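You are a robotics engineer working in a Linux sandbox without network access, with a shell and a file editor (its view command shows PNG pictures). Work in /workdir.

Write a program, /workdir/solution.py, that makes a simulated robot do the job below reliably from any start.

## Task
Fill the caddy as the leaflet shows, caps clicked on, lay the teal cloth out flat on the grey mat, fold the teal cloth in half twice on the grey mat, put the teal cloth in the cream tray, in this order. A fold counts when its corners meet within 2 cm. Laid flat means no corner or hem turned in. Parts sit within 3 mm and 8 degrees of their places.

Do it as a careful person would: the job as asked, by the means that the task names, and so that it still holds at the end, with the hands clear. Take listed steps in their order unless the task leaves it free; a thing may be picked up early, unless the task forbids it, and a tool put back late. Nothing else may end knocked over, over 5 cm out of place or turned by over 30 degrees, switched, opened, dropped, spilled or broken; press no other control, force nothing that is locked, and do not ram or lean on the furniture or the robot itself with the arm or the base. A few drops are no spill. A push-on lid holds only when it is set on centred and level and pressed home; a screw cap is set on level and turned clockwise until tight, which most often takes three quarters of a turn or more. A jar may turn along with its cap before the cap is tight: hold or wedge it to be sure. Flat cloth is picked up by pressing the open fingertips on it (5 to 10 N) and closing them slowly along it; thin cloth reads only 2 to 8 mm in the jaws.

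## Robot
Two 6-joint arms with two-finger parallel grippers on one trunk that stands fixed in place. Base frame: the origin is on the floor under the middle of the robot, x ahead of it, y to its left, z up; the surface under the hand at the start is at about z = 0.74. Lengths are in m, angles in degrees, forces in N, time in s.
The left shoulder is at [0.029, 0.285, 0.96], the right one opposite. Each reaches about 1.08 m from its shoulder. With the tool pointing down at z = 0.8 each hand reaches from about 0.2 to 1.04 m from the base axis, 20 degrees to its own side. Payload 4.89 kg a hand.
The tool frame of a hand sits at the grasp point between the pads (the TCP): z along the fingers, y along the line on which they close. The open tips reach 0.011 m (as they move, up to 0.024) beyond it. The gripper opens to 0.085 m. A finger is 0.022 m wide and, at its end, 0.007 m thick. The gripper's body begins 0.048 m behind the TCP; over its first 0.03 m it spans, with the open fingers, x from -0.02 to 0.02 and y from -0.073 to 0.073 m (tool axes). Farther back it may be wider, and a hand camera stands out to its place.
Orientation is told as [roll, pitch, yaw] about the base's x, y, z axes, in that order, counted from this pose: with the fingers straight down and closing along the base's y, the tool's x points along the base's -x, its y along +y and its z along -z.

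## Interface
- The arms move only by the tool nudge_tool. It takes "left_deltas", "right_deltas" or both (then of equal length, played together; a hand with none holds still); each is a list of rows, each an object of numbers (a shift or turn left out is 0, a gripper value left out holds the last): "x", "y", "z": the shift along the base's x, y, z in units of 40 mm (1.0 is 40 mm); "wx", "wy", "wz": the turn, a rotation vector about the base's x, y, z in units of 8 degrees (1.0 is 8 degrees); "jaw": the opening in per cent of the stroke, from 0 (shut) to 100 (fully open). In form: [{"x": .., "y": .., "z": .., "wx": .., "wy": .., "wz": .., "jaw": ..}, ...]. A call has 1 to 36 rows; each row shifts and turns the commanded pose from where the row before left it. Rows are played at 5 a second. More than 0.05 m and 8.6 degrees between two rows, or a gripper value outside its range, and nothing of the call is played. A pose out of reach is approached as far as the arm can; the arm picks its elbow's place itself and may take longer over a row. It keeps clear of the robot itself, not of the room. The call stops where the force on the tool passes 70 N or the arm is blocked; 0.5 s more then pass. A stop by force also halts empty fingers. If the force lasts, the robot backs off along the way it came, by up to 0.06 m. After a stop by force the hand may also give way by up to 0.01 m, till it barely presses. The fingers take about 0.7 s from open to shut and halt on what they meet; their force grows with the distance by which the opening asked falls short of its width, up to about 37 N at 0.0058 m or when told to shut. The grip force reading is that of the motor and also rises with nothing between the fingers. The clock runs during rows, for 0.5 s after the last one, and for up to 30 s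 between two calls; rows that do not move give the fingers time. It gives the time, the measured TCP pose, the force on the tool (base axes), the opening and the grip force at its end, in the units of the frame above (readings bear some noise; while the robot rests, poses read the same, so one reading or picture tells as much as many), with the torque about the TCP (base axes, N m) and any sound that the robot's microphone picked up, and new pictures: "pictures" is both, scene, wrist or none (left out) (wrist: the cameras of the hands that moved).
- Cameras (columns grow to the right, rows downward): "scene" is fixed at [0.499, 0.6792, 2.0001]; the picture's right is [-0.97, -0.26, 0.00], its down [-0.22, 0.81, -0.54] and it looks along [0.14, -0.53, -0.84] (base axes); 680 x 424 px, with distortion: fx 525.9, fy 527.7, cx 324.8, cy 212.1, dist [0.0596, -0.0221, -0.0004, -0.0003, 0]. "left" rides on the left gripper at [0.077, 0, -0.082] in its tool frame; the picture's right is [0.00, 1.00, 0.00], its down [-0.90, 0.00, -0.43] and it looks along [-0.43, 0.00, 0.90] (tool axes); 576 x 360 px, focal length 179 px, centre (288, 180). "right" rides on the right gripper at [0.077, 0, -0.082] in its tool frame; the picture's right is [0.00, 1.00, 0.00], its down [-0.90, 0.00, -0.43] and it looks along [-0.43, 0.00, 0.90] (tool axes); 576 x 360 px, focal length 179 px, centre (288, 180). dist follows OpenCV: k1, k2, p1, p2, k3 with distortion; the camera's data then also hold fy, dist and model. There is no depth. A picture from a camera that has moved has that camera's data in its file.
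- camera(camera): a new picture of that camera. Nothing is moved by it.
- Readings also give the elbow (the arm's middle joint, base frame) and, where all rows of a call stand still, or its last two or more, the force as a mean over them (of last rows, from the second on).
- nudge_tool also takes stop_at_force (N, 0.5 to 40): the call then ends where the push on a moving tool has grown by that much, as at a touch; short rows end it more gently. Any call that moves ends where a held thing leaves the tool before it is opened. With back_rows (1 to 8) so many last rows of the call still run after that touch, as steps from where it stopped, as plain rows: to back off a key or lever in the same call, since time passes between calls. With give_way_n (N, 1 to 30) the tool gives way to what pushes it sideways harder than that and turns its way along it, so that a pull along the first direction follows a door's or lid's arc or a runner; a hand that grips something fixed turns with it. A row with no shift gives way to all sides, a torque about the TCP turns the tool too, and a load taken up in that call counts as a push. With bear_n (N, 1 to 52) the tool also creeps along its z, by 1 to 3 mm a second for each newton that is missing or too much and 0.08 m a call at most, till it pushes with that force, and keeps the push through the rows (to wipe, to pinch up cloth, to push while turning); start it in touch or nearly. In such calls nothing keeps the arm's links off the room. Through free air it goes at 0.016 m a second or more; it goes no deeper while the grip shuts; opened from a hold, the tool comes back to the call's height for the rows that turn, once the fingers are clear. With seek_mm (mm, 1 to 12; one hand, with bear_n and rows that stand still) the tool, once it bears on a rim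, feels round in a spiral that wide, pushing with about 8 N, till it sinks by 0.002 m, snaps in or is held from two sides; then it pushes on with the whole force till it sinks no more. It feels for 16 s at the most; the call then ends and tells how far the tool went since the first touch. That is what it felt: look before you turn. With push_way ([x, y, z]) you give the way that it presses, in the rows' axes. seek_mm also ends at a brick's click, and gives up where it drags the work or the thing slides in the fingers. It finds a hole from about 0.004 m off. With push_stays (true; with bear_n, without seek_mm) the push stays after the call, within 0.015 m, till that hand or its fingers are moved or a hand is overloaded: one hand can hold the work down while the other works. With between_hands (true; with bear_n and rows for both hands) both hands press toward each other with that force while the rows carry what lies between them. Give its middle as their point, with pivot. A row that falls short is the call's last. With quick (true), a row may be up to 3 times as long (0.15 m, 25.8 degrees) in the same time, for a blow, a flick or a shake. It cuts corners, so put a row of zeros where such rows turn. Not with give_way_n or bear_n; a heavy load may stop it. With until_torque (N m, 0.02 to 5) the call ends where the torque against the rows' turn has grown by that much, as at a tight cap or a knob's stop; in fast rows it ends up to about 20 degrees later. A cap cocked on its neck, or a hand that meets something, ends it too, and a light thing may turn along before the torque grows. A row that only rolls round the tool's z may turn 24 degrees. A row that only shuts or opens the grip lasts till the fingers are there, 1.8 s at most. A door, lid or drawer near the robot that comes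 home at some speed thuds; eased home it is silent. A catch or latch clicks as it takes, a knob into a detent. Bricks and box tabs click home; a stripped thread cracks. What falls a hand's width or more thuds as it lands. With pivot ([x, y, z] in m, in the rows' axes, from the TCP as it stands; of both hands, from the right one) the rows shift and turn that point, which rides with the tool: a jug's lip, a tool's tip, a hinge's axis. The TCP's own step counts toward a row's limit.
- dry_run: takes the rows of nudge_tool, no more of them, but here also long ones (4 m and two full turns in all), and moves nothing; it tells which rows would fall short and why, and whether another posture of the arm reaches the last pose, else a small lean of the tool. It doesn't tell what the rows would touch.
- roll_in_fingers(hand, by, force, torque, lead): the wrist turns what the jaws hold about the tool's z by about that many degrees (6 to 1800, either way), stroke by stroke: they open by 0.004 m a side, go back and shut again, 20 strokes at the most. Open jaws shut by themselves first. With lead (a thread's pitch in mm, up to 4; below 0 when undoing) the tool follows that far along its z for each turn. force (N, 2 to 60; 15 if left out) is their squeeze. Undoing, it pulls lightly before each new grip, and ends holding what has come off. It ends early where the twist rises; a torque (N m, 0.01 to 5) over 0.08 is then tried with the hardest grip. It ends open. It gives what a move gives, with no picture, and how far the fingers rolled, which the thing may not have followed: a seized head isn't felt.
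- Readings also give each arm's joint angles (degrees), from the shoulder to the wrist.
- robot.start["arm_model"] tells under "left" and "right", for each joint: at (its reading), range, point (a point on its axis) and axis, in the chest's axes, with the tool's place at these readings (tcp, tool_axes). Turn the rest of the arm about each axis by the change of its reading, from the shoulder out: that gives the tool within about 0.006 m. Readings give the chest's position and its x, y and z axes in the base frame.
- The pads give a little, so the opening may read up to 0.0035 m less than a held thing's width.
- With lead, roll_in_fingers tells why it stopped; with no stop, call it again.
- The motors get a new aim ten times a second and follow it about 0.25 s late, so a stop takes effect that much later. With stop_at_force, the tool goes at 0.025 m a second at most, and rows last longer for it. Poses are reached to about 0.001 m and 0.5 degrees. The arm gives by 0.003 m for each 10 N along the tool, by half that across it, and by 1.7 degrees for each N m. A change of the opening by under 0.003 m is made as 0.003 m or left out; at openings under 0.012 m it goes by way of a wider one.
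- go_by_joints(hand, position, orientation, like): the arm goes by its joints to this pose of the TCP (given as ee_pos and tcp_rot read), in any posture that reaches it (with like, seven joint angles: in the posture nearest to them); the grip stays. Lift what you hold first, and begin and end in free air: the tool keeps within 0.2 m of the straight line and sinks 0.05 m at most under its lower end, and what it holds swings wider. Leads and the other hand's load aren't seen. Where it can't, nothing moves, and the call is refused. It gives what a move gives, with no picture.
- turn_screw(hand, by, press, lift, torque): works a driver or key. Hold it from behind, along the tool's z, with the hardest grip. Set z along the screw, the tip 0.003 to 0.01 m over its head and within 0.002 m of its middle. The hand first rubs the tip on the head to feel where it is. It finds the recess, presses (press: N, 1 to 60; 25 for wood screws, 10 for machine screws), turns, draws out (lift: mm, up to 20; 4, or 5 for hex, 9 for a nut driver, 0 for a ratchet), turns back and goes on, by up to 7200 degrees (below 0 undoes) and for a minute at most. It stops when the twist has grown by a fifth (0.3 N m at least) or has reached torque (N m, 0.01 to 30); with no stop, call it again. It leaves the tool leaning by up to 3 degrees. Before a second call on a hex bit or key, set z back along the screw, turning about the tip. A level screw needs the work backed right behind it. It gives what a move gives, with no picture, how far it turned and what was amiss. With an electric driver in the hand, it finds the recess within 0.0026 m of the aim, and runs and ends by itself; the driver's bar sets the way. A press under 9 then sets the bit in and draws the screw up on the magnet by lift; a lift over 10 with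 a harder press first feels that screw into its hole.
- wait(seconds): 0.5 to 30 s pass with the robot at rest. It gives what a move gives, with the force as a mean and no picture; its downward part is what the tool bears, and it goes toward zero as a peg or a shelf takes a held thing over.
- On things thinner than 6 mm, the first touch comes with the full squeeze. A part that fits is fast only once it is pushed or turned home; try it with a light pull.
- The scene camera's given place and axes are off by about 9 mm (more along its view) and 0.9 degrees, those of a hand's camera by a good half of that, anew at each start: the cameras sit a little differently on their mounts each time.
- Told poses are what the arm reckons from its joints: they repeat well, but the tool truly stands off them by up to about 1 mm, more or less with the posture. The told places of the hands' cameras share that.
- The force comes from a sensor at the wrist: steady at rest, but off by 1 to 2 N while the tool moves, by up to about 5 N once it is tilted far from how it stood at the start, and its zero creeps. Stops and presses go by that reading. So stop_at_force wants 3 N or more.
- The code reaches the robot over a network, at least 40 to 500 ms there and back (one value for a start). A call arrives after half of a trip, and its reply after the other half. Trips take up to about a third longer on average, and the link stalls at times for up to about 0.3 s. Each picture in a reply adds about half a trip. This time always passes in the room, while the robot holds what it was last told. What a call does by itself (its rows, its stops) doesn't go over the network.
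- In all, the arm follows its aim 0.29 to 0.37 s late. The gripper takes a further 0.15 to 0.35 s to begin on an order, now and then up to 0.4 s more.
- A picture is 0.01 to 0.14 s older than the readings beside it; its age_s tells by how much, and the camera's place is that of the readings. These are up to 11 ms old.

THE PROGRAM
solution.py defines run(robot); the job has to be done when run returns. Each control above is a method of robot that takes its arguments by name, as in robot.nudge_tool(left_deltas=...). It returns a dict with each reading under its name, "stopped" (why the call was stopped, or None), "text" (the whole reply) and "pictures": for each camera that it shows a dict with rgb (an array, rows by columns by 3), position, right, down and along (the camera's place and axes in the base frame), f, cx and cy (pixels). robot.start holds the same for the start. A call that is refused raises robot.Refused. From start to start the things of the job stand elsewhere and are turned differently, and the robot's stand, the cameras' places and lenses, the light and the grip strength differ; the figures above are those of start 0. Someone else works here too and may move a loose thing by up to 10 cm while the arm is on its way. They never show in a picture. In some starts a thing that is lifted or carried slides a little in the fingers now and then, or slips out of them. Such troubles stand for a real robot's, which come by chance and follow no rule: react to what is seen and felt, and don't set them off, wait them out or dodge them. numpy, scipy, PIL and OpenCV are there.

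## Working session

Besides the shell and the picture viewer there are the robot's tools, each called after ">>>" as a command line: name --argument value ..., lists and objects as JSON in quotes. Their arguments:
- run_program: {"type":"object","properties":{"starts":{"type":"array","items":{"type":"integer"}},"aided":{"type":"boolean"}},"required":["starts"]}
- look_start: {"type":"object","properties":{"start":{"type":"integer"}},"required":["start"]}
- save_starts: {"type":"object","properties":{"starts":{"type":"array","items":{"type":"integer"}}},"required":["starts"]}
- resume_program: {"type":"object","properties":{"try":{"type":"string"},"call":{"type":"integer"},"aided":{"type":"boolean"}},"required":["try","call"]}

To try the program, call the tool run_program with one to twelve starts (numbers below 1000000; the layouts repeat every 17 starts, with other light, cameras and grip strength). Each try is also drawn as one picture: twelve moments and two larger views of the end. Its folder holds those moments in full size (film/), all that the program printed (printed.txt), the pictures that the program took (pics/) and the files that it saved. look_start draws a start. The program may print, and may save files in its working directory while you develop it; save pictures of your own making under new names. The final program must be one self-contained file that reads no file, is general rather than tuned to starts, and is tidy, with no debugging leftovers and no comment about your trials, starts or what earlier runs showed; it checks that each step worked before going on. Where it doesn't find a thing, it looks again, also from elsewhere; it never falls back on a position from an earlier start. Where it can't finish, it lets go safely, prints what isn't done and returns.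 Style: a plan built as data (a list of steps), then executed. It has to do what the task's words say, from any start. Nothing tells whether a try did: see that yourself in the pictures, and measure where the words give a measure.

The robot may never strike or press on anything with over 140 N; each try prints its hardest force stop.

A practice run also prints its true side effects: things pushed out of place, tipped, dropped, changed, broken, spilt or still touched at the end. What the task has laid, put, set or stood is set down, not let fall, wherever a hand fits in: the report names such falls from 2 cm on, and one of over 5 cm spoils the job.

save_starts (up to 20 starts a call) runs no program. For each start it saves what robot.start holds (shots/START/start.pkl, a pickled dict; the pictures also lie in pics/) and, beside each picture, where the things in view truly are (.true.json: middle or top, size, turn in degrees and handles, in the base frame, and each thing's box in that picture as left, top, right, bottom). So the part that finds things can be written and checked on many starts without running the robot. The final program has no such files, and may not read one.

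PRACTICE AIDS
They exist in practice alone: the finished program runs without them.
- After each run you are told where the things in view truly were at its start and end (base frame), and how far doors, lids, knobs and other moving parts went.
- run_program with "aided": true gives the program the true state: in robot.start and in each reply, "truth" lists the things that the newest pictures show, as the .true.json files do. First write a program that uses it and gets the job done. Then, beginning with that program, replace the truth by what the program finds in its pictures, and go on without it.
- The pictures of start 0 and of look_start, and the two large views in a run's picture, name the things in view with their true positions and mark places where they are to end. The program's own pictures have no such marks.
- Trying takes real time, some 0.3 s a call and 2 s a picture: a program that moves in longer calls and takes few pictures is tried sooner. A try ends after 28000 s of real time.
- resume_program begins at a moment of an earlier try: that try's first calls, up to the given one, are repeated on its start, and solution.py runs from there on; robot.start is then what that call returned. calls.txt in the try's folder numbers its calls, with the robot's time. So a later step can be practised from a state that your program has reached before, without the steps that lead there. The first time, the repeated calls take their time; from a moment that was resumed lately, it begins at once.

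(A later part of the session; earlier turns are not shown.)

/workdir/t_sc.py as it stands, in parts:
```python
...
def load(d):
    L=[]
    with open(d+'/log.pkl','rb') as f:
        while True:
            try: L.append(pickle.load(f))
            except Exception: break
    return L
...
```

```bash
cd /workdir && cat dev/c_rig.py dev/e_room.py dev/x_util.py dev/devlog.py; cat t_seam2.py
```

```text
# ---------------------------------------------------------------- moving the arms

Pose = namedtuple("Pose", "position axes gap", defaults=(None, None))
ROW_SHIFT, ROW_TURN, MOST_ROWS = 0.04, 8.0, 36


class Rig:
    """The robot, driven by absolute poses."""

    def __init__(self, robot):
        self.robot = robot
        self.reply = robot.start
        self.snaps = 0
        self.cameras = {name: Camera() for name in HANDS + ("scene",)}
        self.models = {hand: ArmModel(robot.start["arm_model"][hand], robot.start["chest position"],
                                      robot.start["chest axes"]) for hand in HANDS}

    def position(self, hand):
        return np.array(self.reply[hand + "_ee_pos"], float)

    def axes(self, hand):
        return Rotation.from_euler("xyz", self.reply[hand + "_tcp_rot"], degrees=True).as_matrix() @ FINGERS_DOWN

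    def gap(self, hand):
        return self.reply[hand + "_finger_gap"]

    def force(self, hand):
        return np.array(self.reply.get(hand + "_mean force", self.reply[hand + "_contact_force"]), float)

    def reaches(self, hand, position, axes):
        model = self.models[hand]
        return model.solve(np.asarray(position), axes, model.zero) is not None

    def leaning(self, hand, positions, axes, level=False):
        """The axes, leant away from the shoulder no more than it takes to reach all the positions.

        With level, both finger tips stay equally high."""
        positions = np.atleast_2d(positions)
        hinge = at(-across(unit(positions.mean(0)[:2] - self.models[hand].points[0, :2])), 0)
        if level:
            hinge = axes[:, 1] * np.sign(hinge @ axes[:, 1])
        for degrees in range(0, 56, 5):
            leant = turn(hinge * degrees) @ axes
            if all(self.reaches(hand, p, leant) for p in positions):
                return leant
        return self.leaning(hand, positions, axes) if level else leant

    def yaw(self, hand):
        return wrap(bearing(self.axes(hand)[:, 1]) - 90)

    def rows(self, paths, step, still):
        """Rows that take each hand through its poses; the hands pass their n-th poses together."""
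        now = {hand: Pose(self.position(hand), self.axes(hand), self.gap(hand)) for hand in paths}
        rows = {hand: [] for hand in paths}
        for k in range(max(map(len, paths.values()))):
            legs = {}
            for hand, path in paths.items():
                goal, here = path[min(k, len(path) - 1)], now[hand]
                now[hand] = Pose(*(old if new is None else new for old, new in zip(here, goal)))
                legs[hand] = (now[hand].position - here.position, self.twist(here.axes, now[hand].axes), goal.gap)
            count = max(1, *(int(np.ceil(max(np.linalg.norm(shift) / step, np.linalg.norm(twist) / ROW_TURN) - 1e-6))
                             for shift, twist, _ in legs.values()))
            for hand, (shift, twist, gap) in legs.items():
                row = dict(zip(("x", "y", "z", "wx", "wy", "wz"),
                               (np.r_[shift / ROW_SHIFT, twist / ROW_TURN] / count).tolist()))
                if gap is not None:
                    row["jaw"] = float(np.clip(100 * gap / STROKE, 0, 100))
                rows[hand] += [dict(row) for _ in range(count)]
        return {hand: rows[hand] + [{} for _ in range(still)] for hand in paths}

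    @staticmethod
    def twist(start, goal):
        """The turn between two tool attitudes that doesn't pass the end of the wrist's range."""
        vector = rotvec(goal @ start.T)
        change = bearing(-goal[:, 0]) - bearing(-start[:, 0])
        if abs(change) > 170 and change * vector[2] < 0 and np.linalg.norm(vector) > 90:
            return vector - 360 * unit(vector)
        return vector

    def play(self, rows, **options):
        count = len(next(iter(rows.values())))
        for first in range(0, count, MOST_ROWS):
            part = {hand + "_deltas": own[first:first + MOST_ROWS] for hand, own in rows.items()}
            self.reply = self.robot.nudge_tool(**part, **options)
            self.snaps += any(sound in str(self.reply.get("heard")) for sound in ("snap", "click"))
            if self.reply["stopped"] or "out of reach" in self.reply["text"]:
                return False
        return True

    def move(self, step=ROW_SHIFT, still=0, options=None, **paths):
        """Moves hands through poses (one or a list each); False if the robot stopped on the way."""
        paths = {hand: [path] if isinstance(path, Pose) else path for hand, path in paths.items()}
        return self.play(self.rows(paths, step, still), **(options or {}))

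    def go(self, hand, *poses, step=ROW_SHIFT, still=0, **options):
        return self.move(step, still, options, **{hand: list(poses)})

    def felt_leave(self):
        return "left the tool" in (self.reply["stopped"] or "")

    def shift(self, step=ROW_SHIFT, still=0, **poses):
        """Moves hands to one pose each, also past a stop for something that left the fingers."""
        for _ in range(4):
            arrived = self.move(step, still, **poses)
            if arrived or not self.felt_leave():
                return arrived
        return False

    def set_gap(self, **gaps):
        rows = {hand: [{"jaw": float(np.clip(100 * gap / STROKE, 0, 100))}] for hand, gap in gaps.items()}
        if not self.play(rows):
            self.play(rows)

    def view(self, name, picture):
        return View(picture, self.cameras[name], self.gap(name) if name in HANDS else None)

    def look(self, name):
        return self.view(name, self.robot.camera(camera=name)["pictures"][name])


# ---------------------------------------------------------------- the workplace

TRAVEL_Z = 0.93


class Workplace:
    """The robot and what it knows of the table."""

    def __init__(self, robot):
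        self.rig = Rig(robot)
        self.mat = self.table = self.caddy = self.tray = None
        self.standing = {}
        self.placed = {}

    def spot(self, ahead, left):
        """A point of the table, counted from the middle of the mat."""
        return self.mat.centre + frame(self.mat.yaw) @ [ahead, left]

    def grid(self, cell):
        corners = np.array([self.spot(x, y) for x in (self.table.low[0], self.table.high[0])
                            for y in (self.table.low[1], self.table.high[1])])
        return Grid(corners.min(0), corners.max(0), cell)

    def hover(self, hand, xy, z, yaw=0.0, gap=STROKE, lean=(0.0, 0.0)):
        return Pose(at(xy, z), self.rig.leaning(hand, at(xy, z), down(yaw, lean)), gap)

    def travel(self, hand, pose, height=TRAVEL_Z):
        """The way to a pose over everything that stands on the table."""
        here, goal = self.rig.position(hand), pose.position
        if dist(here[:2], goal[:2]) < 0.01:
            return [pose]
        way = []
        if here[2] < height - 0.01:
            way.append(Pose(at(here, height), self.rig.leaning(hand, at(here, height), self.rig.axes(hand))))
        if goal[2] < height - 0.01:
            way.append(Pose(at(goal, height), self.rig.leaning(hand, at(goal, height), pose.axes), pose.gap))
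        return way + [pose]

    def fly(self, height=TRAVEL_Z, still=0, **poses):
        for _ in range(3):
            paths = {hand: self.travel(hand, pose, height) for hand, pose in poses.items()}
            if self.rig.move(still=still, **paths) or not self.rig.felt_leave():
                return

    def look_from(self, hand, pose, height=TRAVEL_Z):
        self.fly(height, 1, **{hand: pose})
        return self.rig.look(hand)

    def parked(self, hand, gap=STROKE):
        return self.hover(hand, self.spot(-0.17, 0.38 * SIDE[hand]), 1.0, gap=gap)


def get_bearings(place):
    """Finds the mat and the table, and learns on the mat's edges how the hand cameras sit."""
    rig = place.rig
    views = [rig.view(name, picture) for name, picture in rig.robot.start["pictures"].items()]
    for ahead in (0.45, 0.6, 0.7):
        place.mat = find_mat(views)
        if place.mat:
            break
        rig.move(still=1, **{hand: place.hover(hand, (ahead, 0.25 * SIDE[hand]), 1.1) for hand in HANDS})
        views = [rig.look(name) for name in rig.cameras]
    if not place.mat:
        raise Failed("the grey mat is not to be seen")

    views, mats = {hand: [] for hand in HANDS}, {}
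    for shift in (0.0, 0.03, -0.04):
        for ahead, out, z, yaw, lean in ((-0.04, 0.17, 1.0, 0, 0), (-0.04, 0.17, 0.94, 75, 0), (0.0, 0.17, 0.89, 0, -20),
                                         (-0.04, 0.17, 0.94, -75, 0), (-0.1, 0.3, 0.98, 0, -10)):
            rig.move(still=2, **{hand: place.hover(hand, place.spot(ahead + shift, out * SIDE[hand]), z, yaw * SIDE[hand],
                                                   lean=(lean, 0)) for hand in HANDS})
            for hand in HANDS:
                views[hand].append(rig.look(hand))
        place.mat = find_mat(views["left"] + views["right"]) or place.mat
        mats = {hand: calibrate(rig.cameras[hand], views[hand], place.mat) for hand in HANDS}
        if all(mats.values()):
            place.mat = Square(*np.array([np.mean(values, 0) for values in zip(*mats.values())], object))
            place.table = find_table(views["left"] + views["right"], place.mat)
            note(place.mat, place.table[1:], [rig.cameras[h].mount for h in HANDS])  #DEV
            return
    raise Failed("the hand cameras can't be lined up on the mat")


def truth(): return np.array(SPY.truth['teal cloth']['own_corners'])
def held(place):
    if 'teal cloth' not in SPY.truth: return None
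    c=truth()-MAT_Z*UP; out={}
    for h in HANDS:
        if place.rig.gap(h)<.01:
            d=np.linalg.norm(c-tips_of(place.rig,h),axis=1); out[h[0]]=(int(d.argmin()),int(d.min()*1000))
    return out
def handpics(place,name):
    ims=[np.clip(place.rig.look(h).raw[90:290,188:388,::-1],0,255).astype(np.uint8) for h in HANDS]
    keep(name,np.vstack([cv2.resize(i,(400,400))[100:300] for i in ims]))
def scenepic(place,name,z=.8,xy=None):
    v=place.rig.look('scene'); u,w=v.project(at(place.spot(0,0) if xy is None else xy,z)).astype(int)
    keep(name,cv2.resize(np.clip(v.raw[max(w-100,0):w+100,max(u-100,0):u+100,::-1],0,255).astype(np.uint8),(400,400),interpolation=cv2.INTER_CUBIC))
def crop(place,h,name,label=''):
    im=cv2.resize(np.clip(place.rig.look(h).raw[100:280,198:378,::-1],0,255).astype(np.uint8),(400,400),interpolation=cv2.INTER_CUBIC)
    cv2.putText(im,label,(2,394),0,.7,(255,255,0),2); keep(name,im)
def status(place,name):
    o=overview(place); show(name,o,[],place.spot(-.02,0)); return o
def plough(place,h,edge,out,gap,lean0,lean1,fixed,force=8,outside=.004,about=0,tilt=0):
    """outer finger's pad starts `outside` beyond the edge; fixed=1: inner finger stays, 0: symmetric"""
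    rig=place.rig; yaw=closing_along(out,about)
    def pose(g,lean):
        ax=turn(at(out,0)*tilt)@down(yaw,-lean*out); s=np.sign(ax[:2,1]@out)
        pad=edge+(outside-(gap-g)*(1+fixed)/2)*out
        tip=at(pad,MAT_Z)+.007*np.sin(np.radians(lean))*UP+.011*abs(ax[2,0])*UP
        return Pose(tip-s*ax[:,1]*g/2-tip_reach(g)*ax[:,2],ax,g)
    p=pose(gap,lean0)
    place.fly(LOW_TRAVEL_Z,**{h:p._replace(position=p.position+.035*UP)})
    rig.shift(.015,1,**{h:p._replace(position=p.position+.006*UP)})
    rig.play({h:[{}]*5},bear_n=force,push_way=DOWNWARD)
    dz=rig.position(h)[2]-p.position[2]; note('press',round(dz*1000,1),rig.force(h),rig.reply[h+'_moment'])
    path=[pose(g,l) for g,l in zip(np.linspace(gap,0,11)[1:],np.linspace(lean0,lean1,11)[1:])]
    path=[q._replace(position=at(q.position,rig.position(h)[2]+q.position[2]-p.position[2])) for q in path]
    rig.go(h,*path,still=2,bear_n=force,push_way=DOWNWARD)
    rig.shift(.008,2,**{h:Pose(rig.position(h)+.016*UP,gap=0.0)})
    return rig.gap(h)
def errors(angle):
    c=truth(); loc=(c[:,:2]-c[:,:2].mean(0))@frame(angle)
    note('ERR',[(int(round(1000*a)),int(round(1000*b)),round(1000*(z-MAT_Z),1)) for (a,b),z in zip(loc,c[:,2])])
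def hang(place,name):
    place.rig.look('scene'); c=truth()-MAT_Z*UP; hs=[h for h in HANDS if place.rig.gap(h)<.012]
    note('hang',name,np.round(1000*(tips_of(place.rig,hs[0])[2]-c[:,2])).astype(int) if hs else None,[int(1000*dist(c[i],c[j])) for i,j in ((0,1),(1,2),(2,3),(3,0),(0,2),(1,3))])
class TimeUp(Exception): pass
def limit(place,seconds):
    fly=place.fly
    def capped(*a,**k):
        if place.rig.reply['time']>seconds: raise TimeUp()
        return fly(*a,**k)
    place.fly=capped

def true_thing(thing):
    n={'putty pot':'cleaning putty pot'}.get(thing.name,thing.name.replace(' cap',' bottle cap'))
    return SPY.truth.get(n)
def off(thing,xy):
    t=true_thing(thing)
    return None if t is None or xy is None else np.round((np.array(xy[:2])-t['centre'][:2])*1000,1)
def true_of(thing):
    t=true_thing(thing); return t and (t['centre'],t['tilt'],t['foot_top_z'][0])
def inhand(rig,thing):
    t=true_thing(thing); return t and (np.round(rig.axes(WORKER).T@(np.array(t['centre'])-rig.position(WORKER))*1000,1),t['tilt'])
def corner_state(place,name):
    place.rig.look('scene'); c=truth()
    note('STATE',name,np.round((c[:,2]-MAT_Z)*1000).astype(int),[int(1000*dist(c[i,:2],c[j,:2])) for i,j in ((0,1),(1,2),(2,3),(3,0),(0,2),(1,3))])
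    return c
def closeup(place,h,xy,name,yaw=0,z=.8,lean=(0,0),back=.0):
    ax=down(yaw,lean)
    v=place.look_from(h,Pose(at(xy+back*heading(yaw),z),place.rig.leaning(h,at(xy,z),ax),STROKE),.84)
    u,w=v.project(at(xy,MAT_Z)).astype(int); r=60
    im=np.clip(v.raw[max(w-r,0):w+r,max(u-r,0):u+r,::-1],0,255).astype(np.uint8)
    keep(name,cv2.resize(im,(400,400),interpolation=cv2.INTER_CUBIC))

def fake_caddy(place):
    place.caddy=Caddy(place.spot(.083,-.34),place.mat.yaw); place.placed={t:SOCKET_FLOOR_Z for t in [*BOTTLES.values(),*TOOLS]}
def variant():
    q=open('/workdir/queue.txt').read().split('\n'); open('/workdir/queue.txt','w').write('\n'.join(q[1:])); note('VARIANT',q[0]); return eval('dict('+q[0]+')')
def wide(place,name):
    for h in HANDS:
        keep(name,cv2.resize(np.clip(place.rig.look(h).raw[20:300,148:428,::-1],0,255).astype(np.uint8),(400,400),interpolation=cv2.INTER_CUBIC))
class Layers:
    """truth of the four corners, bottom to top, as (ahead, outward, z) from a reference point"""
    def __init__(s,place,quad,first):
        c=truth(); s.place=place; s.side=SIDE[opener(place)]
        ahead=np.argsort(c[:,:2]@heading(first)); top,bottom=ahead[:2],ahead[2:]
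        key=lambda k:c[k,:2]@heading(quad.yaw)
        s.order=[*sorted(bottom,key=key),*sorted(top,key=key)[::-1]]; s.ref=np.zeros(2)
    def xy(s): return truth()[s.order][:,:2]
    def say(s,tag,look=True,ref=None):
        if look: s.place.rig.look('scene')
        c=truth()[s.order]; loc=(c[:,:2]-(s.ref if ref is None else ref))@frame(s.place.mat.yaw)*[1,s.side]
        sp=max(dist(a,b) for a in c for b in c)
        note('LAY',f'{tag:7}',' | '.join(f'{1000*a:4.0f} {1000*b:3.0f} {1000*(z-MAT_Z):2.0f}' for (a,b),z in zip(loc,c[:,2])),f' s{1000*sp:.0f}')

import pickle as _pickle, time as _time, traceback as _tb, builtins as _bi, sys as _sys
class _Spy:
    def __init__(s, robot):
        s._r=robot; s.start=robot.start; s.Refused=robot.Refused; s.n=0; s.f=open('log.pkl','wb'); s.t=open('log.txt','w'); s.truth={}
        s._put(('start',{},robot.start))
    def _put(s,e):
        name,k,r=e; r=dict(r)
        for t in r.get('truth',[]): s.truth[t['name']+('_top' if 'top' in t else '')]=t
        if r.get('pictures'):
            r['pictures']={c:{**{a:b for a,b in p.items() if a!='rgb'},'png':cv2.imencode('.png',np.asarray(p['rgb']))[1]} for c,p in r['pictures'].items()}
        _pickle.dump((name,k,r),s.f); s.f.flush()
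    def note(s,*a):
        with np.printoptions(precision=4,suppress=True): _bi.print('#',s.n,*a,file=s.t,flush=True)
    def __getattr__(s,name):
        fn=getattr(s._r,name)
        def call(**k):
            r=fn(**k); s.n+=1; s._put((name,k,r))
            who=_sys._getframe(1); names=[]
            while who and len(names)<7: names.append(who.f_code.co_name); who=who.f_back
            names=[n for n in names if n not in('play','move','go','look','run','_run','<module>','<listcomp>','<genexpr>')][:2]
            line=f"{s.n} {r.get('time','')} {name[:5]} {'<'.join(names)} {k.get('camera','')}"
            for h in('left','right'):
                if h+'_deltas' in k or (name=='wait'): line+=f" {h[0].upper()} {r[h+'_ee_pos']} {r[h+'_tcp_rot']} F{r.get(h+'_mean force',r[h+'_contact_force'])} g{r[h+'_finger_gap']} {r[h+'_grasp_force']}"
            known=('time','left_','right_','chest','left joints','right joints','taken')
            line+=' '+' | '.join(l.replace('the force on the tool changed by as much as was asked; the commanded pose now lies on the row','TOUCH@').split('@')[0][:150] for l in r['text'].split('\n') if not l.startswith(known+('stops so far','hardest')))
            c=[t for t in r.get('truth',[]) if t['name']=='teal cloth']
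            if c and CLOTHLOG: line+=f"\n      cloth {c[0]['own_corners']} {c[0]['lies_open']} {c[0]['top_z']}"
            _bi.print(line,file=s.t,flush=True)
            return r
        return call
CLOTHLOG=True
SPY=None
def note(*a):
    if SPY: SPY.note(*a)
    else: _bi.print(*a)
def keep(name,img):
    if SPY: cv2.imwrite(f'{SPY.n:04d}_{name}.png',img)
_run=run
def run(robot):
    global SPY
    SPY=_Spy(robot); t=_time.time()
    try: _run(SPY)
    except Exception: note(_tb.format_exc()); _bi.print('CRASH',_tb.format_exc()[-400:])
    _bi.print('real',round(_time.time()-t))
def resume(robot, folder):
    import os
    L=[]
    with open('/workdir/runs/'+folder+'/log.pkl','rb') as f:
        while len(L)<60:
            try: e=_pickle.load(f)
            except Exception: break
            for p in (e[2].get('pictures') or {}).values():
                if 'png' in p: p['rgb']=cv2.imdecode(p.pop('png'),1)
            L.append(e)
    class Fake:
        start=L[0][2]; n=0
        def __getattr__(s,name):
            def call(**k):
                s.n+=1; return L[s.n][2]
            return call
    place=Workplace(Fake()); get_bearings(place)
    place.rig.robot=robot; place.rig.reply=robot.wait(seconds=0.5)
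    return place
def cloth_truth(place,name='scene'):
    place.rig.look(name); t=SPY.truth['teal cloth']; return np.array(t['own_corners'])
import pickle,sys
from lib import *
R=pickle.load(open('/tmp/seam1.pkl','rb')); ims=[]
for r in R:
    if r['name'] not in sys.argv[1:]: continue
    g=(r['G'][...,1]*r['W']).sum(0)/(r['W'].sum(0)+1e-9); g=np.log(g+1); g=g-np.median(g[:,10:60],1,keepdims=True)
    im=cv2.cvtColor(cv2.resize(np.clip(150+400*g,0,255).astype(np.uint8).T[:66],(390,132),interpolation=cv2.INTER_CUBIC),cv2.COLOR_GRAY2BGR)
    for k,s in enumerate(r['old']):
        if k%3==0: cv2.circle(im,(int(k*390/len(r['old'])),int((s+.003)/.0005*2)),0,(0,0,255),-1)
    for x,t in zip((4,385),r['t']):
        if np.isfinite(t[0]): cv2.circle(im,(x,int((t[0]+3)*4)),3,(0,255,0),-1)
    cv2.putText(im,f"{r['name']} {r['n']} z{r['t'][:,1].round()} L{r['length']*1000:.0f}",(2,128),0,.45,(0,255,255)); ims.append(np.pad(im,((0,3),(0,3),(0,0))))
while len(ims)%4: ims.append(ims[0]*0)
cv2.imwrite('v/a.png',np.vstack([np.hstack(ims[i:i+4]) for i in range(0,len(ims),4)]))
```

```bash
cd /workdir && cat t_seam1.py && python3 - <<'E'
import pickle,numpy as np
R=pickle.load(open('/tmp/seam1.pkl','rb'))
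print(len(R),R[0].keys(),R[0]['G'].shape,R[0]['W'].shape)
for r in R:
    st=np.array_split(r['old'],5)
    print(r['name'],r['n'],'L%.0f'%(r['length']*1000),'t',np.round(r['t'][:,0],0),'z',np.round(r['t'][:,1]),'old',[round(1000*s.mean()) for s in st])
E
```

```text
import pickle,lib
from lib import *
rows=[]
for name,n,yaw,pics,c in pickle.load(open('/tmp/seam.pkl','rb')):
    views=[View(p,cam,STROKE) for h,p,cam in pics]
    out=heading(yaw); mid=c[:,:2].mean(0)-.07*out
    o=see_cloth(views,around(mid,.25)); q=Quad(o,yaw); out=heading(q.yaw)
    steps=np.arange(0.0,0.045,0.0005); first,last=q.point(0.3,0.9),q.point(0.3,-0.9)
    edges=np.array([o.edge(xy,out) for xy in np.linspace(first,last,130)]); edges=ndimage.gaussian_filter1d(edges,1.5,axis=0,mode='nearest')
    G=[];W=[]
    for view in views:
        px=view.project(lifted(edges[:,None]-(np.arange(-.003,.048,.0005)[:,None])*out,CLOTH_Z))
        G.append(view.sample(px)); W.append(view.sees(px)/np.linalg.norm(lifted(edges,CLOTH_Z)-view.origin,axis=1)[:,None]**4)
    loc=(c[:,:2]-q.centre)@frame(q.yaw); t=[]
    for sg in (1,-1):
        k=np.flatnonzero(loc[:,1]*sg>0)
        if len(k)!=2: t.append((np.nan,)*3); continue
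        lo,up=sorted(k,key=lambda i:c[i,2]); t.append((loc[lo,0]-loc[up,0],c[up,2]-MAT_Z,c[lo,2]-MAT_Z))
    rows.append(dict(name=name,n=n,G=np.array(G),W=np.array(W),t=np.array(t)*1000,length=q.length,sides=q.sides,old=bared_widths(views,o,first,last,out)))
pickle.dump(rows,open('/tmp/seam1.pkl','wb'))
110 dict_keys(['name', 'n', 'G', 'W', 't', 'length', 'sides', 'old']) (2, 130, 102, 3) (2, 130, 102)
049:71 198 L148 t [ 0. -1.] z [11.  3.] old [2, 2, 2, 0, 1]
049:71 206 L150 t [7. 5.] z [10.  3.] old [9, 8, 7, 7, 5]
049:73 219 L149 t [-1. -1.] z [2. 2.] old [1, 1, 0, 0, 0]
049:73 228 L148 t [3. 4.] z [3. 3.] old [5, 5, 5, 5, 5]
049:73 236 L148 t [5. 5.] z [3. 3.] old [7, 6, 7, 7, 6]
049:75 207 L148 t [-1.  2.] z [6. 6.] old [0, 0, 0, 0, 2]
049:75 215 L150 t [  6. -10.] z [8. 7.] old [8, 8, 8, 9, 10]
049:76 146 L143 t [ 2. -0.] z [5. 9.] old [2, 2, 2, 2, 2]
049:76 154 L146 t [7. 5.] z [ 5. 10.] old [8, 7, 7, 8, 6]
049:77 222 L149 t [0. 2.] z [3. 4.] old [0, 0, 0, 0, 1]
049:77 230 L150 t [ 9. 11.] z [3. 4.] old [8, 8, 8, 9, 9]
049:78 258 L155 t [-19.   1.] z [18. 13.] old [22, 21, 15, 9, 4]
049:78 267 L148 t [-6.  4.] z [16. 16.] old [9, 9, 8, 7, 3]
049:78 275 L148 t [-5.  5.] z [12. 15.] old [6, 8, 9, 8, 5]
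049:78 283 L148 t [-2.  4.] z [11. 15.] old [3, 5, 6, 6, 4]
049:79 250 L150 t [-2. -0.] z [3. 3.] old [1, 2, 2, 2, 0]
049:79 258 L150 t [7. 7.] z [3. 3.] old [6, 6, 4, 5, 5]
049:80 169 L149 t [-2. -1.] z [5. 5.] old [0, 0, 0, 1, 1]
049:80 177 L151 t [7. 5.] z [6. 7.] old [0, 0, 3, 10, 10]
049:80 185 L154 t [16.  5.] z [5. 9.] old [16, 15, 11, 11, 10]
049:80 193 L151 t [8. 4.] z [5. 8.] old [10, 11, 9, 10, 8]
049:81 182 L152 t [-18.  -1.] z [22.  2.] old [0, 0, 0, 0, 1]
049:81 190 L150 t [-11.   8.] z [24.  3.] old [7, 8, 8, 8, 7]
049:82 338 L151 t [3. 2.] z [12.  4.] old [1, 3, 4, 3, 3]
049:82 346 L149 t [8. 5.] z [11.  4.] old [7, 5, 4, 5, 5]
049:82 354 L149 t [10.  9.] z [11.  4.] old [9, 8, 8, 8, 10]
050:83 260 L151 t [ 1. -2.] z [7. 2.] old [0, 0, 0, 0, 0]
050:83 268 L149 t [-8. 10.] z [7. 4.] old [8, 7, 7, 8, 9]
050:83 276 L150 t [-8. 10.] z [7. 3.] old [8, 8, 8, 8, 9]
050:84 227 L156 t [36. -2.] z [15.  9.] old [24, 20, 14, 8, 2]
050:84 236 L149 t [21.  3.] z [15. 12.] old [13, 11, 10, 10, 6]
050:84 245 L148 t [13.  4.] z [16. 12.] old [6, 6, 8, 8, 6]
050:85 219 L150 t [ 2. -2.] z [3. 5.] old [1, 0, 0, 0, 0]
050:85 228 L150 t [8. 7.] z [4. 5.] old [11, 12, 12, 11, 9]
050:85 236 L149 t [3. 2.] z [4. 6.] old [5, 7, 7, 7, 4]
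050:86 165 L150 t [-1.  5.] z [ 6. 18.] old [1, 0, 0, 0, 2]
050:86 173 L148 t [11. 14.] z [ 6. 19.] old [9, 7, 4, 4, 7]
050:86 181 L148 t [12. 18.] z [ 6. 18.] old [11, 10, 11, 12, 13]
050:86 189 L148 t [ 8. 15.] z [ 6. 19.] old [8, 6, 3, 0, 0]
050:86 197 L149 t [ 9. 23.] z [ 6. 18.] old [10, 9, 9, 13, 19]
050:86 205 L148 t [12. 17.] z [ 6. 18.] old [12, 9, 8, 9, 12]
050:87 175 L149 t [ 6. -1.] z [17.  6.] old [0, 0, 0, 0, 2]
050:87 183 L150 t [17. -6.] z [21.  5.] old [10, 7, 7, 8, 8]
050:87 191 L150 t [15. -6.] z [20.  4.] old [8, 7, 7, 8, 9]
050:87 199 L150 t [16.  5.] z [21.  5.] old [8, 7, 8, 8, 8]
050:88 209 L148 t [10. -2.] z [21.  3.] old [2, 2, 2, 0, 1]
050:88 217 L149 t [16.  5.] z [18.  4.] old [8, 8, 7, 6, 5]
050:89 224 L149 t [-1.  2.] z [2. 2.] old [1, 1, 1, 0, 0]
050:89 232 L150 t [  7. -12.] z [3. 1.] old [9, 10, 10, 10, 10]
050:89 240 L149 t [5. 8.] z [4. 3.] old [6, 7, 7, 6, 5]
050:90 183 L150 t [-1.  1.] z [4. 7.] old [1, 0, 0, 0, 0]
050:90 191 L151 t [ 7. -7.] z [4. 8.] old [7, 8, 9, 9, 9]
050:90 199 L150 t [-5. -4.] z [4. 6.] old [6, 7, 7, 4, 5]
050:90 207 L150 t [ 5. -4.] z [4. 6.] old [5, 4, 4, 4, 4]
050:90 215 L151 t [-7. -6.] z [4. 8.] old [8, 10, 10, 10, 9]
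050:90 223 L150 t [-5. -3.] z [4. 6.] old [7, 9, 8, 4, 4]
050:91 165 L150 t [0. 0.] z [3. 4.] old [0, 0, 0, 0, 1]
050:91 173 L150 t [9. 8.] z [3. 5.] old [10, 9, 8, 8, 5]
050:91 181 L150 t [6. 9.] z [3. 5.] old [7, 7, 8, 8, 6]
050:92 209 L154 t [27. -2.] z [13.  2.] old [24, 20, 10, 6, 3]
050:92 217 L151 t [17.  7.] z [18.  3.] old [15, 12, 12, 12, 11]
050:92 225 L149 t [10.  6.] z [17.  2.] old [9, 9, 9, 9, 8]
050:92 233 L148 t [8. 4.] z [17.  3.] old [7, 8, 8, 8, 7]
050:94 156 L151 t [ 0. -1.] z [7. 7.] old [0, 0, 0, 0, 0]
050:94 164 L150 t [7. 9.] z [ 7. 12.] old [9, 8, 8, 8, 9]
055:100 144 L152 t [-0. -1.] z [5. 4.] old [2, 0, 0, 0, 0]
055:100 152 L149 t [-11.  11.] z [5. 6.] old [13, 12, 12, 12, 12]
055:100 161 L151 t [2. 5.] z [5. 6.] old [3, 4, 4, 4, 5]
055:100 169 L150 t [8. 9.] z [5. 5.] old [10, 9, 8, 8, 10]
055:101 177 L146 t [18. -2.] z [14.  9.] old [14, 14, 9, 7, 6]
055:101 185 L148 t [13. -6.] z [16.  9.] old [8, 9, 8, 9, 8]
055:102 359 L150 t [-2. -0.] z [3. 6.] old [0, 1, 1, 0, 0]
055:102 367 L151 t [7. 8.] z [4. 6.] old [10, 10, 10, 10, 10]
055:102 375 L150 t [5. 4.] z [3. 7.] old [8, 7, 7, 5, 4]
055:103 270 L149 t [ 1. 15.] z [ 6. 15.] old [0, 1, 2, 2, 2]
055:104 157 L148 t [ 3. -1.] z [15.  3.] old [0, 0, 0, 3, 0]
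055:104 165 L150 t [15.  9.] z [16.  4.] old [8, 9, 9, 10, 9]
055:105 261 L151 t [-0. 15.] z [ 8. 11.] old [3, 7, 8, 10, 15]
055:105 270 L150 t [7. 8.] z [ 6. 12.] old [11, 12, 11, 7, 7]
055:105 278 L149 t [5. 6.] z [ 7. 13.] old [7, 7, 4, 5, 5]
055:105 287 L149 t [7. 8.] z [ 8. 14.] old [10, 12, 9, 9, 8]
055:105 296 L150 t [3. 7.] z [ 7. 13.] old [6, 5, 3, 5, 7]
055:105 304 L150 t [ 9. 11.] z [ 7. 15.] old [12, 13, 11, 11, 11]
055:105 312 L150 t [6. 7.] z [ 7. 13.] old [8, 9, 8, 7, 8]
055:106 198 L150 t [ 24. -33.] z [7. 3.] old [0, 0, 0, 0, 0]
055:106 206 L161 t [ 36. -38.] z [6. 3.] old [3, 4, 4, 4, 4]
055:106 215 L159 t [34. 41.] z [9. 3.] old [0, 0, 0, 0, 0]
055:106 224 L162 t [31. 43.] z [10.  8.] old [0, 0, 0, 0, 0]
055:106 233 L167 t [31. 45.] z [20. 14.] old [0, 0, 0, 0, 0]
055:95 192 L151 t [0. 3.] z [ 9. 10.] old [0, 0, 0, 0, 1]
055:95 200 L150 t [ 9. 10.] z [ 9. 12.] old [9, 9, 9, 9, 9]
055:95 208 L149 t [ 7. 10.] z [ 9. 12.] old [7, 3, 3, 5, 8]
055:95 216 L151 t [11. 13.] z [ 9. 11.] old [13, 13, 13, 12, 12]
055:95 224 L149 t [4. 9.] z [ 9. 12.] old [5, 2, 2, 2, 7]
055:95 232 L151 t [11. 12.] z [ 9. 10.] old [12, 11, 10, 11, 11]
055:95 240 L149 t [ 5. 10.] z [10. 12.] old [5, 2, 2, 3, 7]
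055:96 228 L149 t [-2.  1.] z [1. 3.] old [0, 0, 0, 0, 0]
055:96 236 L149 t [4. 9.] z [6. 2.] old [7, 8, 8, 8, 7]
055:96 244 L149 t [4. 8.] z [4. 3.] old [6, 7, 7, 7, 6]
055:97 223 L150 t [-2. -0.] z [ 7. 13.] old [0, 0, 0, 0, 0]
055:97 231 L149 t [ 9. 10.] z [ 3. 12.] old [8, 8, 8, 8, 9]
055:98 269 L152 t [-4.  7.] z [15. 19.] old [2, 1, 0, 0, 1]
055:98 277 L151 t [-4. 17.] z [14. 21.] old [9, 9, 8, 9, 9]
055:99 190 L164 t [29. 31.] z [9. 8.] old [4, 4, 4, 2, 2]
055:99 198 L165 t [35. 30.] z [8. 8.] old [0, 0, 0, 0, 2]
055:99 207 L164 t [40. 33.] z [12.  8.] old [0, 0, 0, 0, 1]
055:99 216 L163 t [42. 37.] z [11. 24.] old [0, 0, 0, 1, 2]
055:99 225 L162 t [49. 37.] z [ 9. 23.] old [0, 0, 0, 2, 2]
055:99 234 L164 t [53. 42.] z [ 7. 21.] old [0, 0, 0, 1, 2]
055:99 243 L167 t [58. 50.] z [ 7. 18.] old [0, 0, 0, 2, 4]
```

```bash
cd /workdir && cat > t_seam3.py <<'E'
import pickle,sys
from lib import *
R=pickle.load(open('/tmp/seam1.pkl','rb'))
def fit(r,cap=.2,floor=.035,near=.06,pen=.3,zero=.008,sagpen=3.,top=.04):
    G,W=r['G'][...,1],r['W']; n=int(top/.0005)
    # index of step s is 6+s/.0005
    idx=6+np.arange(n); inner,outer=G[:,:,idx+2],G[:,:,idx-2]; w=W[:,:,idx+2]
    c=(w*np.log((inner+1)/(outer+1))).sum(0)/(w.sum(0)+1e-9); c=ndimage.uniform_filter1d(c,3,axis=0)
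    steps=np.arange(n)*.0005
    score=np.clip(c-np.where(steps<.0035,near,floor),0,cap)-pen*steps+zero*(steps==0)
    t=np.linspace(0,1,len(c)); L,Rr,S=np.meshgrid(steps,steps,np.arange(-.004,.0041,.001),indexing='ij')
    line=L[...,None]*(1-t)+Rr[...,None]*t+S[...,None]*4*t*(1-t)
    k=np.clip(np.round(line/.0005).astype(int),0,n-1)
    tot=score[np.arange(len(c)),k].mean(-1)-sagpen*np.abs(S)
    b=np.unravel_index(tot.argmax(),tot.shape)
    return 1000*np.array([L[b],Rr[b],S[b]]),tot[b]
if __name__=='__main__':
  for r in R:
    st=np.array_split(r['old'],5); e,q=fit(r)
    print(r['name'],r['n'],'L%.0f'%(r['length']*1000),'t',np.round(r['t'][:,0],0),'z',np.round(r['t'][:,1]),'old',[round(1000*s.mean()) for s in st],'new',e.round(1),'%.3f'%q)
E
python3 t_seam3.py
```

```text
049:71 198 L148 t [ 0. -1.] z [11.  3.] old [2, 2, 2, 0, 1] new [2.  1.5 0. ] 0.053
049:71 206 L150 t [7. 5.] z [10.  3.] old [9, 8, 7, 7, 5] new [9.5 4.5 0. ] 0.080
049:73 219 L149 t [-1. -1.] z [2. 2.] old [1, 1, 0, 0, 0] new [1. 1. 0.] 0.054
049:73 228 L148 t [3. 4.] z [3. 3.] old [5, 5, 5, 5, 5] new [5.  5.5 0. ] 0.081
049:73 236 L148 t [5. 5.] z [3. 3.] old [7, 6, 7, 7, 6] new [6.5 6.  1. ] 0.077
049:75 207 L148 t [-1.  2.] z [6. 6.] old [0, 0, 0, 0, 2] new [0. 2. 0.] 0.019
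049:75 215 L150 t [  6. -10.] z [8. 7.] old [8, 8, 8, 9, 10] new [ 7.5 10.   0. ] 0.047
049:76 146 L143 t [ 2. -0.] z [5. 9.] old [2, 2, 2, 2, 2] new [2.5 2.  0. ] 0.108
049:76 154 L146 t [7. 5.] z [ 5. 10.] old [8, 7, 7, 8, 6] new [7.  5.5 1. ] 0.090
049:77 222 L149 t [0. 2.] z [3. 4.] old [0, 0, 0, 0, 1] new [0.  2.5 0. ] 0.012
049:77 230 L150 t [ 9. 11.] z [3. 4.] old [8, 8, 8, 9, 9] new [7.5 9.  0. ] 0.056
049:78 258 L155 t [-19.   1.] z [18. 13.] old [22, 21, 15, 9, 4] new [30.  1.  0.] 0.094
049:78 267 L148 t [-6.  4.] z [16. 16.] old [9, 9, 8, 7, 3] new [9. 2. 3.] 0.081
049:78 275 L148 t [-5.  5.] z [12. 15.] old [6, 8, 9, 8, 5] new [4.5 3.  4. ] 0.080
049:78 283 L148 t [-2.  4.] z [11. 15.] old [3, 5, 6, 6, 4] new [0.5 3.  4. ] 0.084
049:79 250 L150 t [-2. -0.] z [3. 3.] old [1, 2, 2, 2, 0] new [1.5 2.5 0. ] 0.059
049:79 258 L150 t [7. 7.] z [3. 3.] old [6, 6, 4, 5, 5] new [5. 6. 1.] 0.071
049:80 169 L149 t [-2. -1.] z [5. 5.] old [0, 0, 0, 1, 1] new [4.  1.5 0. ] 0.058
049:80 177 L151 t [7. 5.] z [6. 7.] old [0, 0, 3, 10, 10] new [27.   7.5  0. ] 0.029
049:80 185 L154 t [16.  5.] z [5. 9.] old [16, 15, 11, 11, 10] new [18.   9.5  0. ] 0.038
049:80 193 L151 t [8. 4.] z [5. 8.] old [10, 11, 9, 10, 8] new [11.  9.  0.] 0.036
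049:81 182 L152 t [-18.  -1.] z [22.  2.] old [0, 0, 0, 0, 1] new [1. 0. 0.] 0.063
049:81 190 L150 t [-11.   8.] z [24.  3.] old [7, 8, 8, 8, 7] new [8.5 7.5 0. ] 0.064
049:82 338 L151 t [3. 2.] z [12.  4.] old [1, 3, 4, 3, 3] new [4. 3. 0.] 0.032
049:82 346 L149 t [8. 5.] z [11.  4.] old [7, 5, 4, 5, 5] new [6.5 2.5 0. ] 0.058
049:82 354 L149 t [10.  9.] z [11.  4.] old [9, 8, 8, 8, 10] new [8.5 7.5 0. ] 0.044
050:83 260 L151 t [ 1. -2.] z [7. 2.] old [0, 0, 0, 0, 0] new [0.5 0.  0. ] 0.028
050:83 268 L149 t [-8. 10.] z [7. 4.] old [8, 7, 7, 8, 9] new [9. 4. 0.] 0.033
050:83 276 L150 t [-8. 10.] z [7. 3.] old [8, 8, 8, 8, 9] new [8.5 9.  0. ] 0.038
050:84 227 L156 t [36. -2.] z [15.  9.] old [24, 20, 14, 8, 2] new [32.5  0.  -3. ] 0.080
050:84 236 L149 t [21.  3.] z [15. 12.] old [13, 11, 10, 10, 6] new [15.   4.5 -1. ] 0.070
050:84 245 L148 t [13.  4.] z [16. 12.] old [6, 6, 8, 8, 6] new [ 7.  6. -1.] 0.074
050:85 219 L150 t [ 2. -2.] z [3. 5.] old [1, 0, 0, 0, 0] new [1.5 2.  0. ] 0.040
050:85 228 L150 t [8. 7.] z [4. 5.] old [11, 12, 12, 11, 9] new [ 8.5 39.   0. ] 0.027
050:85 236 L149 t [3. 2.] z [4. 6.] old [5, 7, 7, 7, 4] new [ 3. 27.  0.] 0.033
050:86 165 L150 t [-1.  5.] z [ 6. 18.] old [1, 0, 0, 0, 2] new [0.5 3.  0. ] 0.053
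050:86 173 L148 t [11. 14.] z [ 6. 19.] old [9, 7, 4, 4, 7] new [10.5  0.   0. ] 0.033
050:86 181 L148 t [12. 18.] z [ 6. 18.] old [11, 10, 11, 12, 13] new [11.5 13.5  0. ] 0.037
050:86 189 L148 t [ 8. 15.] z [ 6. 19.] old [8, 6, 3, 0, 0] new [8.  2.5 0. ] 0.025
050:86 197 L149 t [ 9. 23.] z [ 6. 18.] old [10, 9, 9, 13, 19] new [ 9.  19.5  0. ] 0.039
050:86 205 L148 t [12. 17.] z [ 6. 18.] old [12, 9, 8, 9, 12] new [12.  12.5  0. ] 0.024
050:87 175 L149 t [ 6. -1.] z [17.  6.] old [0, 0, 0, 0, 2] new [0. 0. 0.] 0.009
050:87 183 L150 t [17. -6.] z [21.  5.] old [10, 7, 7, 8, 8] new [10.   7.5  0. ] 0.021
050:87 191 L150 t [15. -6.] z [20.  4.] old [8, 7, 7, 8, 9] new [9.  7.5 0. ] 0.021
050:87 199 L150 t [16.  5.] z [21.  5.] old [8, 7, 8, 8, 8] new [8.5 8.  0. ] 0.030
050:88 209 L148 t [10. -2.] z [21.  3.] old [2, 2, 2, 0, 1] new [2.  1.5 0. ] 0.081
050:88 217 L149 t [16.  5.] z [18.  4.] old [8, 8, 7, 6, 5] new [8. 4. 1.] 0.092
050:89 224 L149 t [-1.  2.] z [2. 2.] old [1, 1, 1, 0, 0] new [0.5 4.  0. ] 0.046
050:89 232 L150 t [  7. -12.] z [3. 1.] old [9, 10, 10, 10, 10] new [ 8.5 10.   1. ] 0.065
050:89 240 L149 t [5. 8.] z [4. 3.] old [6, 7, 7, 6, 5] new [6. 5. 1.] 0.085
050:90 183 L150 t [-1.  1.] z [4. 7.] old [1, 0, 0, 0, 0] new [0.5 0.  0. ] 0.043
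050:90 191 L151 t [ 7. -7.] z [4. 8.] old [7, 8, 9, 9, 9] new [7.  8.5 1. ] 0.052
050:90 199 L150 t [-5. -4.] z [4. 6.] old [6, 7, 7, 4, 5] new [5.5 9.5 0. ] 0.055
050:90 207 L150 t [ 5. -4.] z [4. 6.] old [5, 4, 4, 4, 4] new [4.5 4.  0. ] 0.057
050:90 215 L151 t [-7. -6.] z [4. 8.] old [8, 10, 10, 10, 9] new [7. 9. 2.] 0.057
050:90 223 L150 t [-5. -3.] z [4. 6.] old [7, 9, 8, 4, 4] new [ 6.  12.5  0. ] 0.049
050:91 165 L150 t [0. 0.] z [3. 4.] old [0, 0, 0, 0, 1] new [0.  0.5 0. ] 0.028
050:91 173 L150 t [9. 8.] z [3. 5.] old [10, 9, 8, 8, 5] new [10.  6.  0.] 0.050
050:91 181 L150 t [6. 9.] z [3. 5.] old [7, 7, 8, 8, 6] new [6.  7.5 1. ] 0.029
050:92 209 L154 t [27. -2.] z [13.  2.] old [24, 20, 10, 6, 3] new [29.  1. -1.] 0.051
050:92 217 L151 t [17.  7.] z [18.  3.] old [15, 12, 12, 12, 11] new [17.5  0.   0. ] 0.019
050:92 225 L149 t [10.  6.] z [17.  2.] old [9, 9, 9, 9, 8] new [10.   6.5  0. ] 0.020
050:92 233 L148 t [8. 4.] z [17.  3.] old [7, 8, 8, 8, 7] new [8.5 5.5 0. ] 0.031
050:94 156 L151 t [ 0. -1.] z [7. 7.] old [0, 0, 0, 0, 0] new [0. 0. 0.] 0.009
050:94 164 L150 t [7. 9.] z [ 7. 12.] old [9, 8, 8, 8, 9] new [8.5 9.5 0. ] 0.020
055:100 144 L152 t [-0. -1.] z [5. 4.] old [2, 0, 0, 0, 0] new [3. 0. 0.] 0.036
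055:100 152 L149 t [-11.  11.] z [5. 6.] old [13, 12, 12, 12, 12] new [13.5 12.   0. ] 0.028
055:100 161 L151 t [2. 5.] z [5. 6.] old [3, 4, 4, 4, 5] new [3. 5. 0.] 0.056
055:100 169 L150 t [8. 9.] z [5. 5.] old [10, 9, 8, 8, 10] new [ 8.  30.5  0. ] 0.024
055:101 177 L146 t [18. -2.] z [14.  9.] old [14, 14, 9, 7, 6] new [14.  5.  0.] 0.073
055:101 185 L148 t [13. -6.] z [16.  9.] old [8, 9, 8, 9, 8] new [9.  8.5 0. ] 0.115
055:102 359 L150 t [-2. -0.] z [3. 6.] old [0, 1, 1, 0, 0] new [0. 1. 1.] 0.085
055:102 367 L151 t [7. 8.] z [4. 6.] old [10, 10, 10, 10, 10] new [10.  9.  0.] 0.082
055:102 375 L150 t [5. 4.] z [3. 7.] old [8, 7, 7, 5, 4] new [7.5 6.5 0. ] 0.061
055:103 270 L149 t [ 1. 15.] z [ 6. 15.] old [0, 1, 2, 2, 2] new [0.5 1.5 1. ] 0.088
055:104 157 L148 t [ 3. -1.] z [15.  3.] old [0, 0, 0, 3, 0] new [0. 0. 0.] 0.009
055:104 165 L150 t [15.  9.] z [16.  4.] old [8, 9, 9, 10, 9] new [ 7.5 10.   1. ] 0.046
055:105 261 L151 t [-0. 15.] z [ 8. 11.] old [3, 7, 8, 10, 15] new [ 1.5 17.5  1. ] 0.071
055:105 270 L150 t [7. 8.] z [ 6. 12.] old [11, 12, 11, 7, 7] new [13.5  8.   0. ] 0.051
055:105 278 L149 t [5. 6.] z [ 7. 13.] old [7, 7, 4, 5, 5] new [7.  5.5 3. ] 0.064
055:105 287 L149 t [7. 8.] z [ 8. 14.] old [10, 12, 9, 9, 8] new [11.5  6.5  2. ] 0.072
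055:105 296 L150 t [3. 7.] z [ 7. 13.] old [6, 5, 3, 5, 7] new [5.5 6.5 0. ] 0.062
055:105 304 L150 t [ 9. 11.] z [ 7. 15.] old [12, 13, 11, 11, 11] new [13.  10.5  0. ] 0.064
055:105 312 L150 t [6. 7.] z [ 7. 13.] old [8, 9, 8, 7, 8] new [7.5 7.  2. ] 0.077
055:106 198 L150 t [ 24. -33.] z [7. 3.] old [0, 0, 0, 0, 0] new [28.5 30.5  0. ] 0.041
055:106 206 L161 t [ 36. -38.] z [6. 3.] old [3, 4, 4, 4, 4] new [37.5 38.5 -3. ] 0.059
055:106 215 L159 t [34. 41.] z [9. 3.] old [0, 0, 0, 0, 0] new [36. 35.  0.] 0.051
055:106 224 L162 t [31. 43.] z [10.  8.] old [0, 0, 0, 0, 0] new [35.  38.5  2. ] 0.053
055:106 233 L167 t [31. 45.] z [20. 14.] old [0, 0, 0, 0, 0] new [36. 39.  0.] 0.010
055:95 192 L151 t [0. 3.] z [ 9. 10.] old [0, 0, 0, 0, 1] new [0.  1.5 0. ] 0.046
055:95 200 L150 t [ 9. 10.] z [ 9. 12.] old [9, 9, 9, 9, 9] new [9.5 9.  0. ] 0.056
055:95 208 L149 t [ 7. 10.] z [ 9. 12.] old [7, 3, 3, 5, 8] new [7. 8. 0.] 0.060
055:95 216 L151 t [11. 13.] z [ 9. 11.] old [13, 13, 13, 12, 12] new [12.5 12.5  0. ] 0.062
055:95 224 L149 t [4. 9.] z [ 9. 12.] old [5, 2, 2, 2, 7] new [5.5 7.  0. ] 0.049
055:95 232 L151 t [11. 12.] z [ 9. 10.] old [12, 11, 10, 11, 11] new [12.5 10.5  1. ] 0.049
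055:95 240 L149 t [ 5. 10.] z [10. 12.] old [5, 2, 2, 3, 7] new [5.5 7.  1. ] 0.031
055:96 228 L149 t [-2.  1.] z [1. 3.] old [0, 0, 0, 0, 0] new [0.5 0.  0. ] 0.060
055:96 236 L149 t [4. 9.] z [6. 2.] old [7, 8, 8, 8, 7] new [7. 7. 1.] 0.066
055:96 244 L149 t [4. 8.] z [4. 3.] old [6, 7, 7, 7, 6] new [5.5 5.  2. ] 0.075
055:97 223 L150 t [-2. -0.] z [ 7. 13.] old [0, 0, 0, 0, 0] new [0. 0. 0.] 0.010
055:97 231 L149 t [ 9. 10.] z [ 3. 12.] old [8, 8, 8, 8, 9] new [ 8.5  9.5 -1. ] 0.026
055:98 269 L152 t [-4.  7.] z [15. 19.] old [2, 1, 0, 0, 1] new [2.  1.5 0. ] 0.065
055:98 277 L151 t [-4. 17.] z [14. 21.] old [9, 9, 8, 9, 9] new [ 9. 10.  0.] 0.070
055:99 190 L164 t [29. 31.] z [9. 8.] old [4, 4, 4, 2, 2] new [30.5 34.   0. ] 0.064
055:99 198 L165 t [35. 30.] z [8. 8.] old [0, 0, 0, 0, 2] new [37.5 35.   0. ] 0.043
055:99 207 L164 t [40. 33.] z [12.  8.] old [0, 0, 0, 0, 1] new [39.5 39.5  0. ] 0.017
055:99 216 L163 t [42. 37.] z [11. 24.] old [0, 0, 0, 1, 2] new [0. 0. 0.] 0.008
055:99 225 L162 t [49. 37.] z [ 9. 23.] old [0, 0, 0, 2, 2] new [0. 0. 0.] 0.009
055:99 234 L164 t [53. 42.] z [ 7. 21.] old [0, 0, 0, 1, 2] new [0. 0. 0.] 0.008
055:99 243 L167 t [58. 50.] z [ 7. 18.] old [0, 0, 0, 2, 4] new [0. 0. 0.] 0.008
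```

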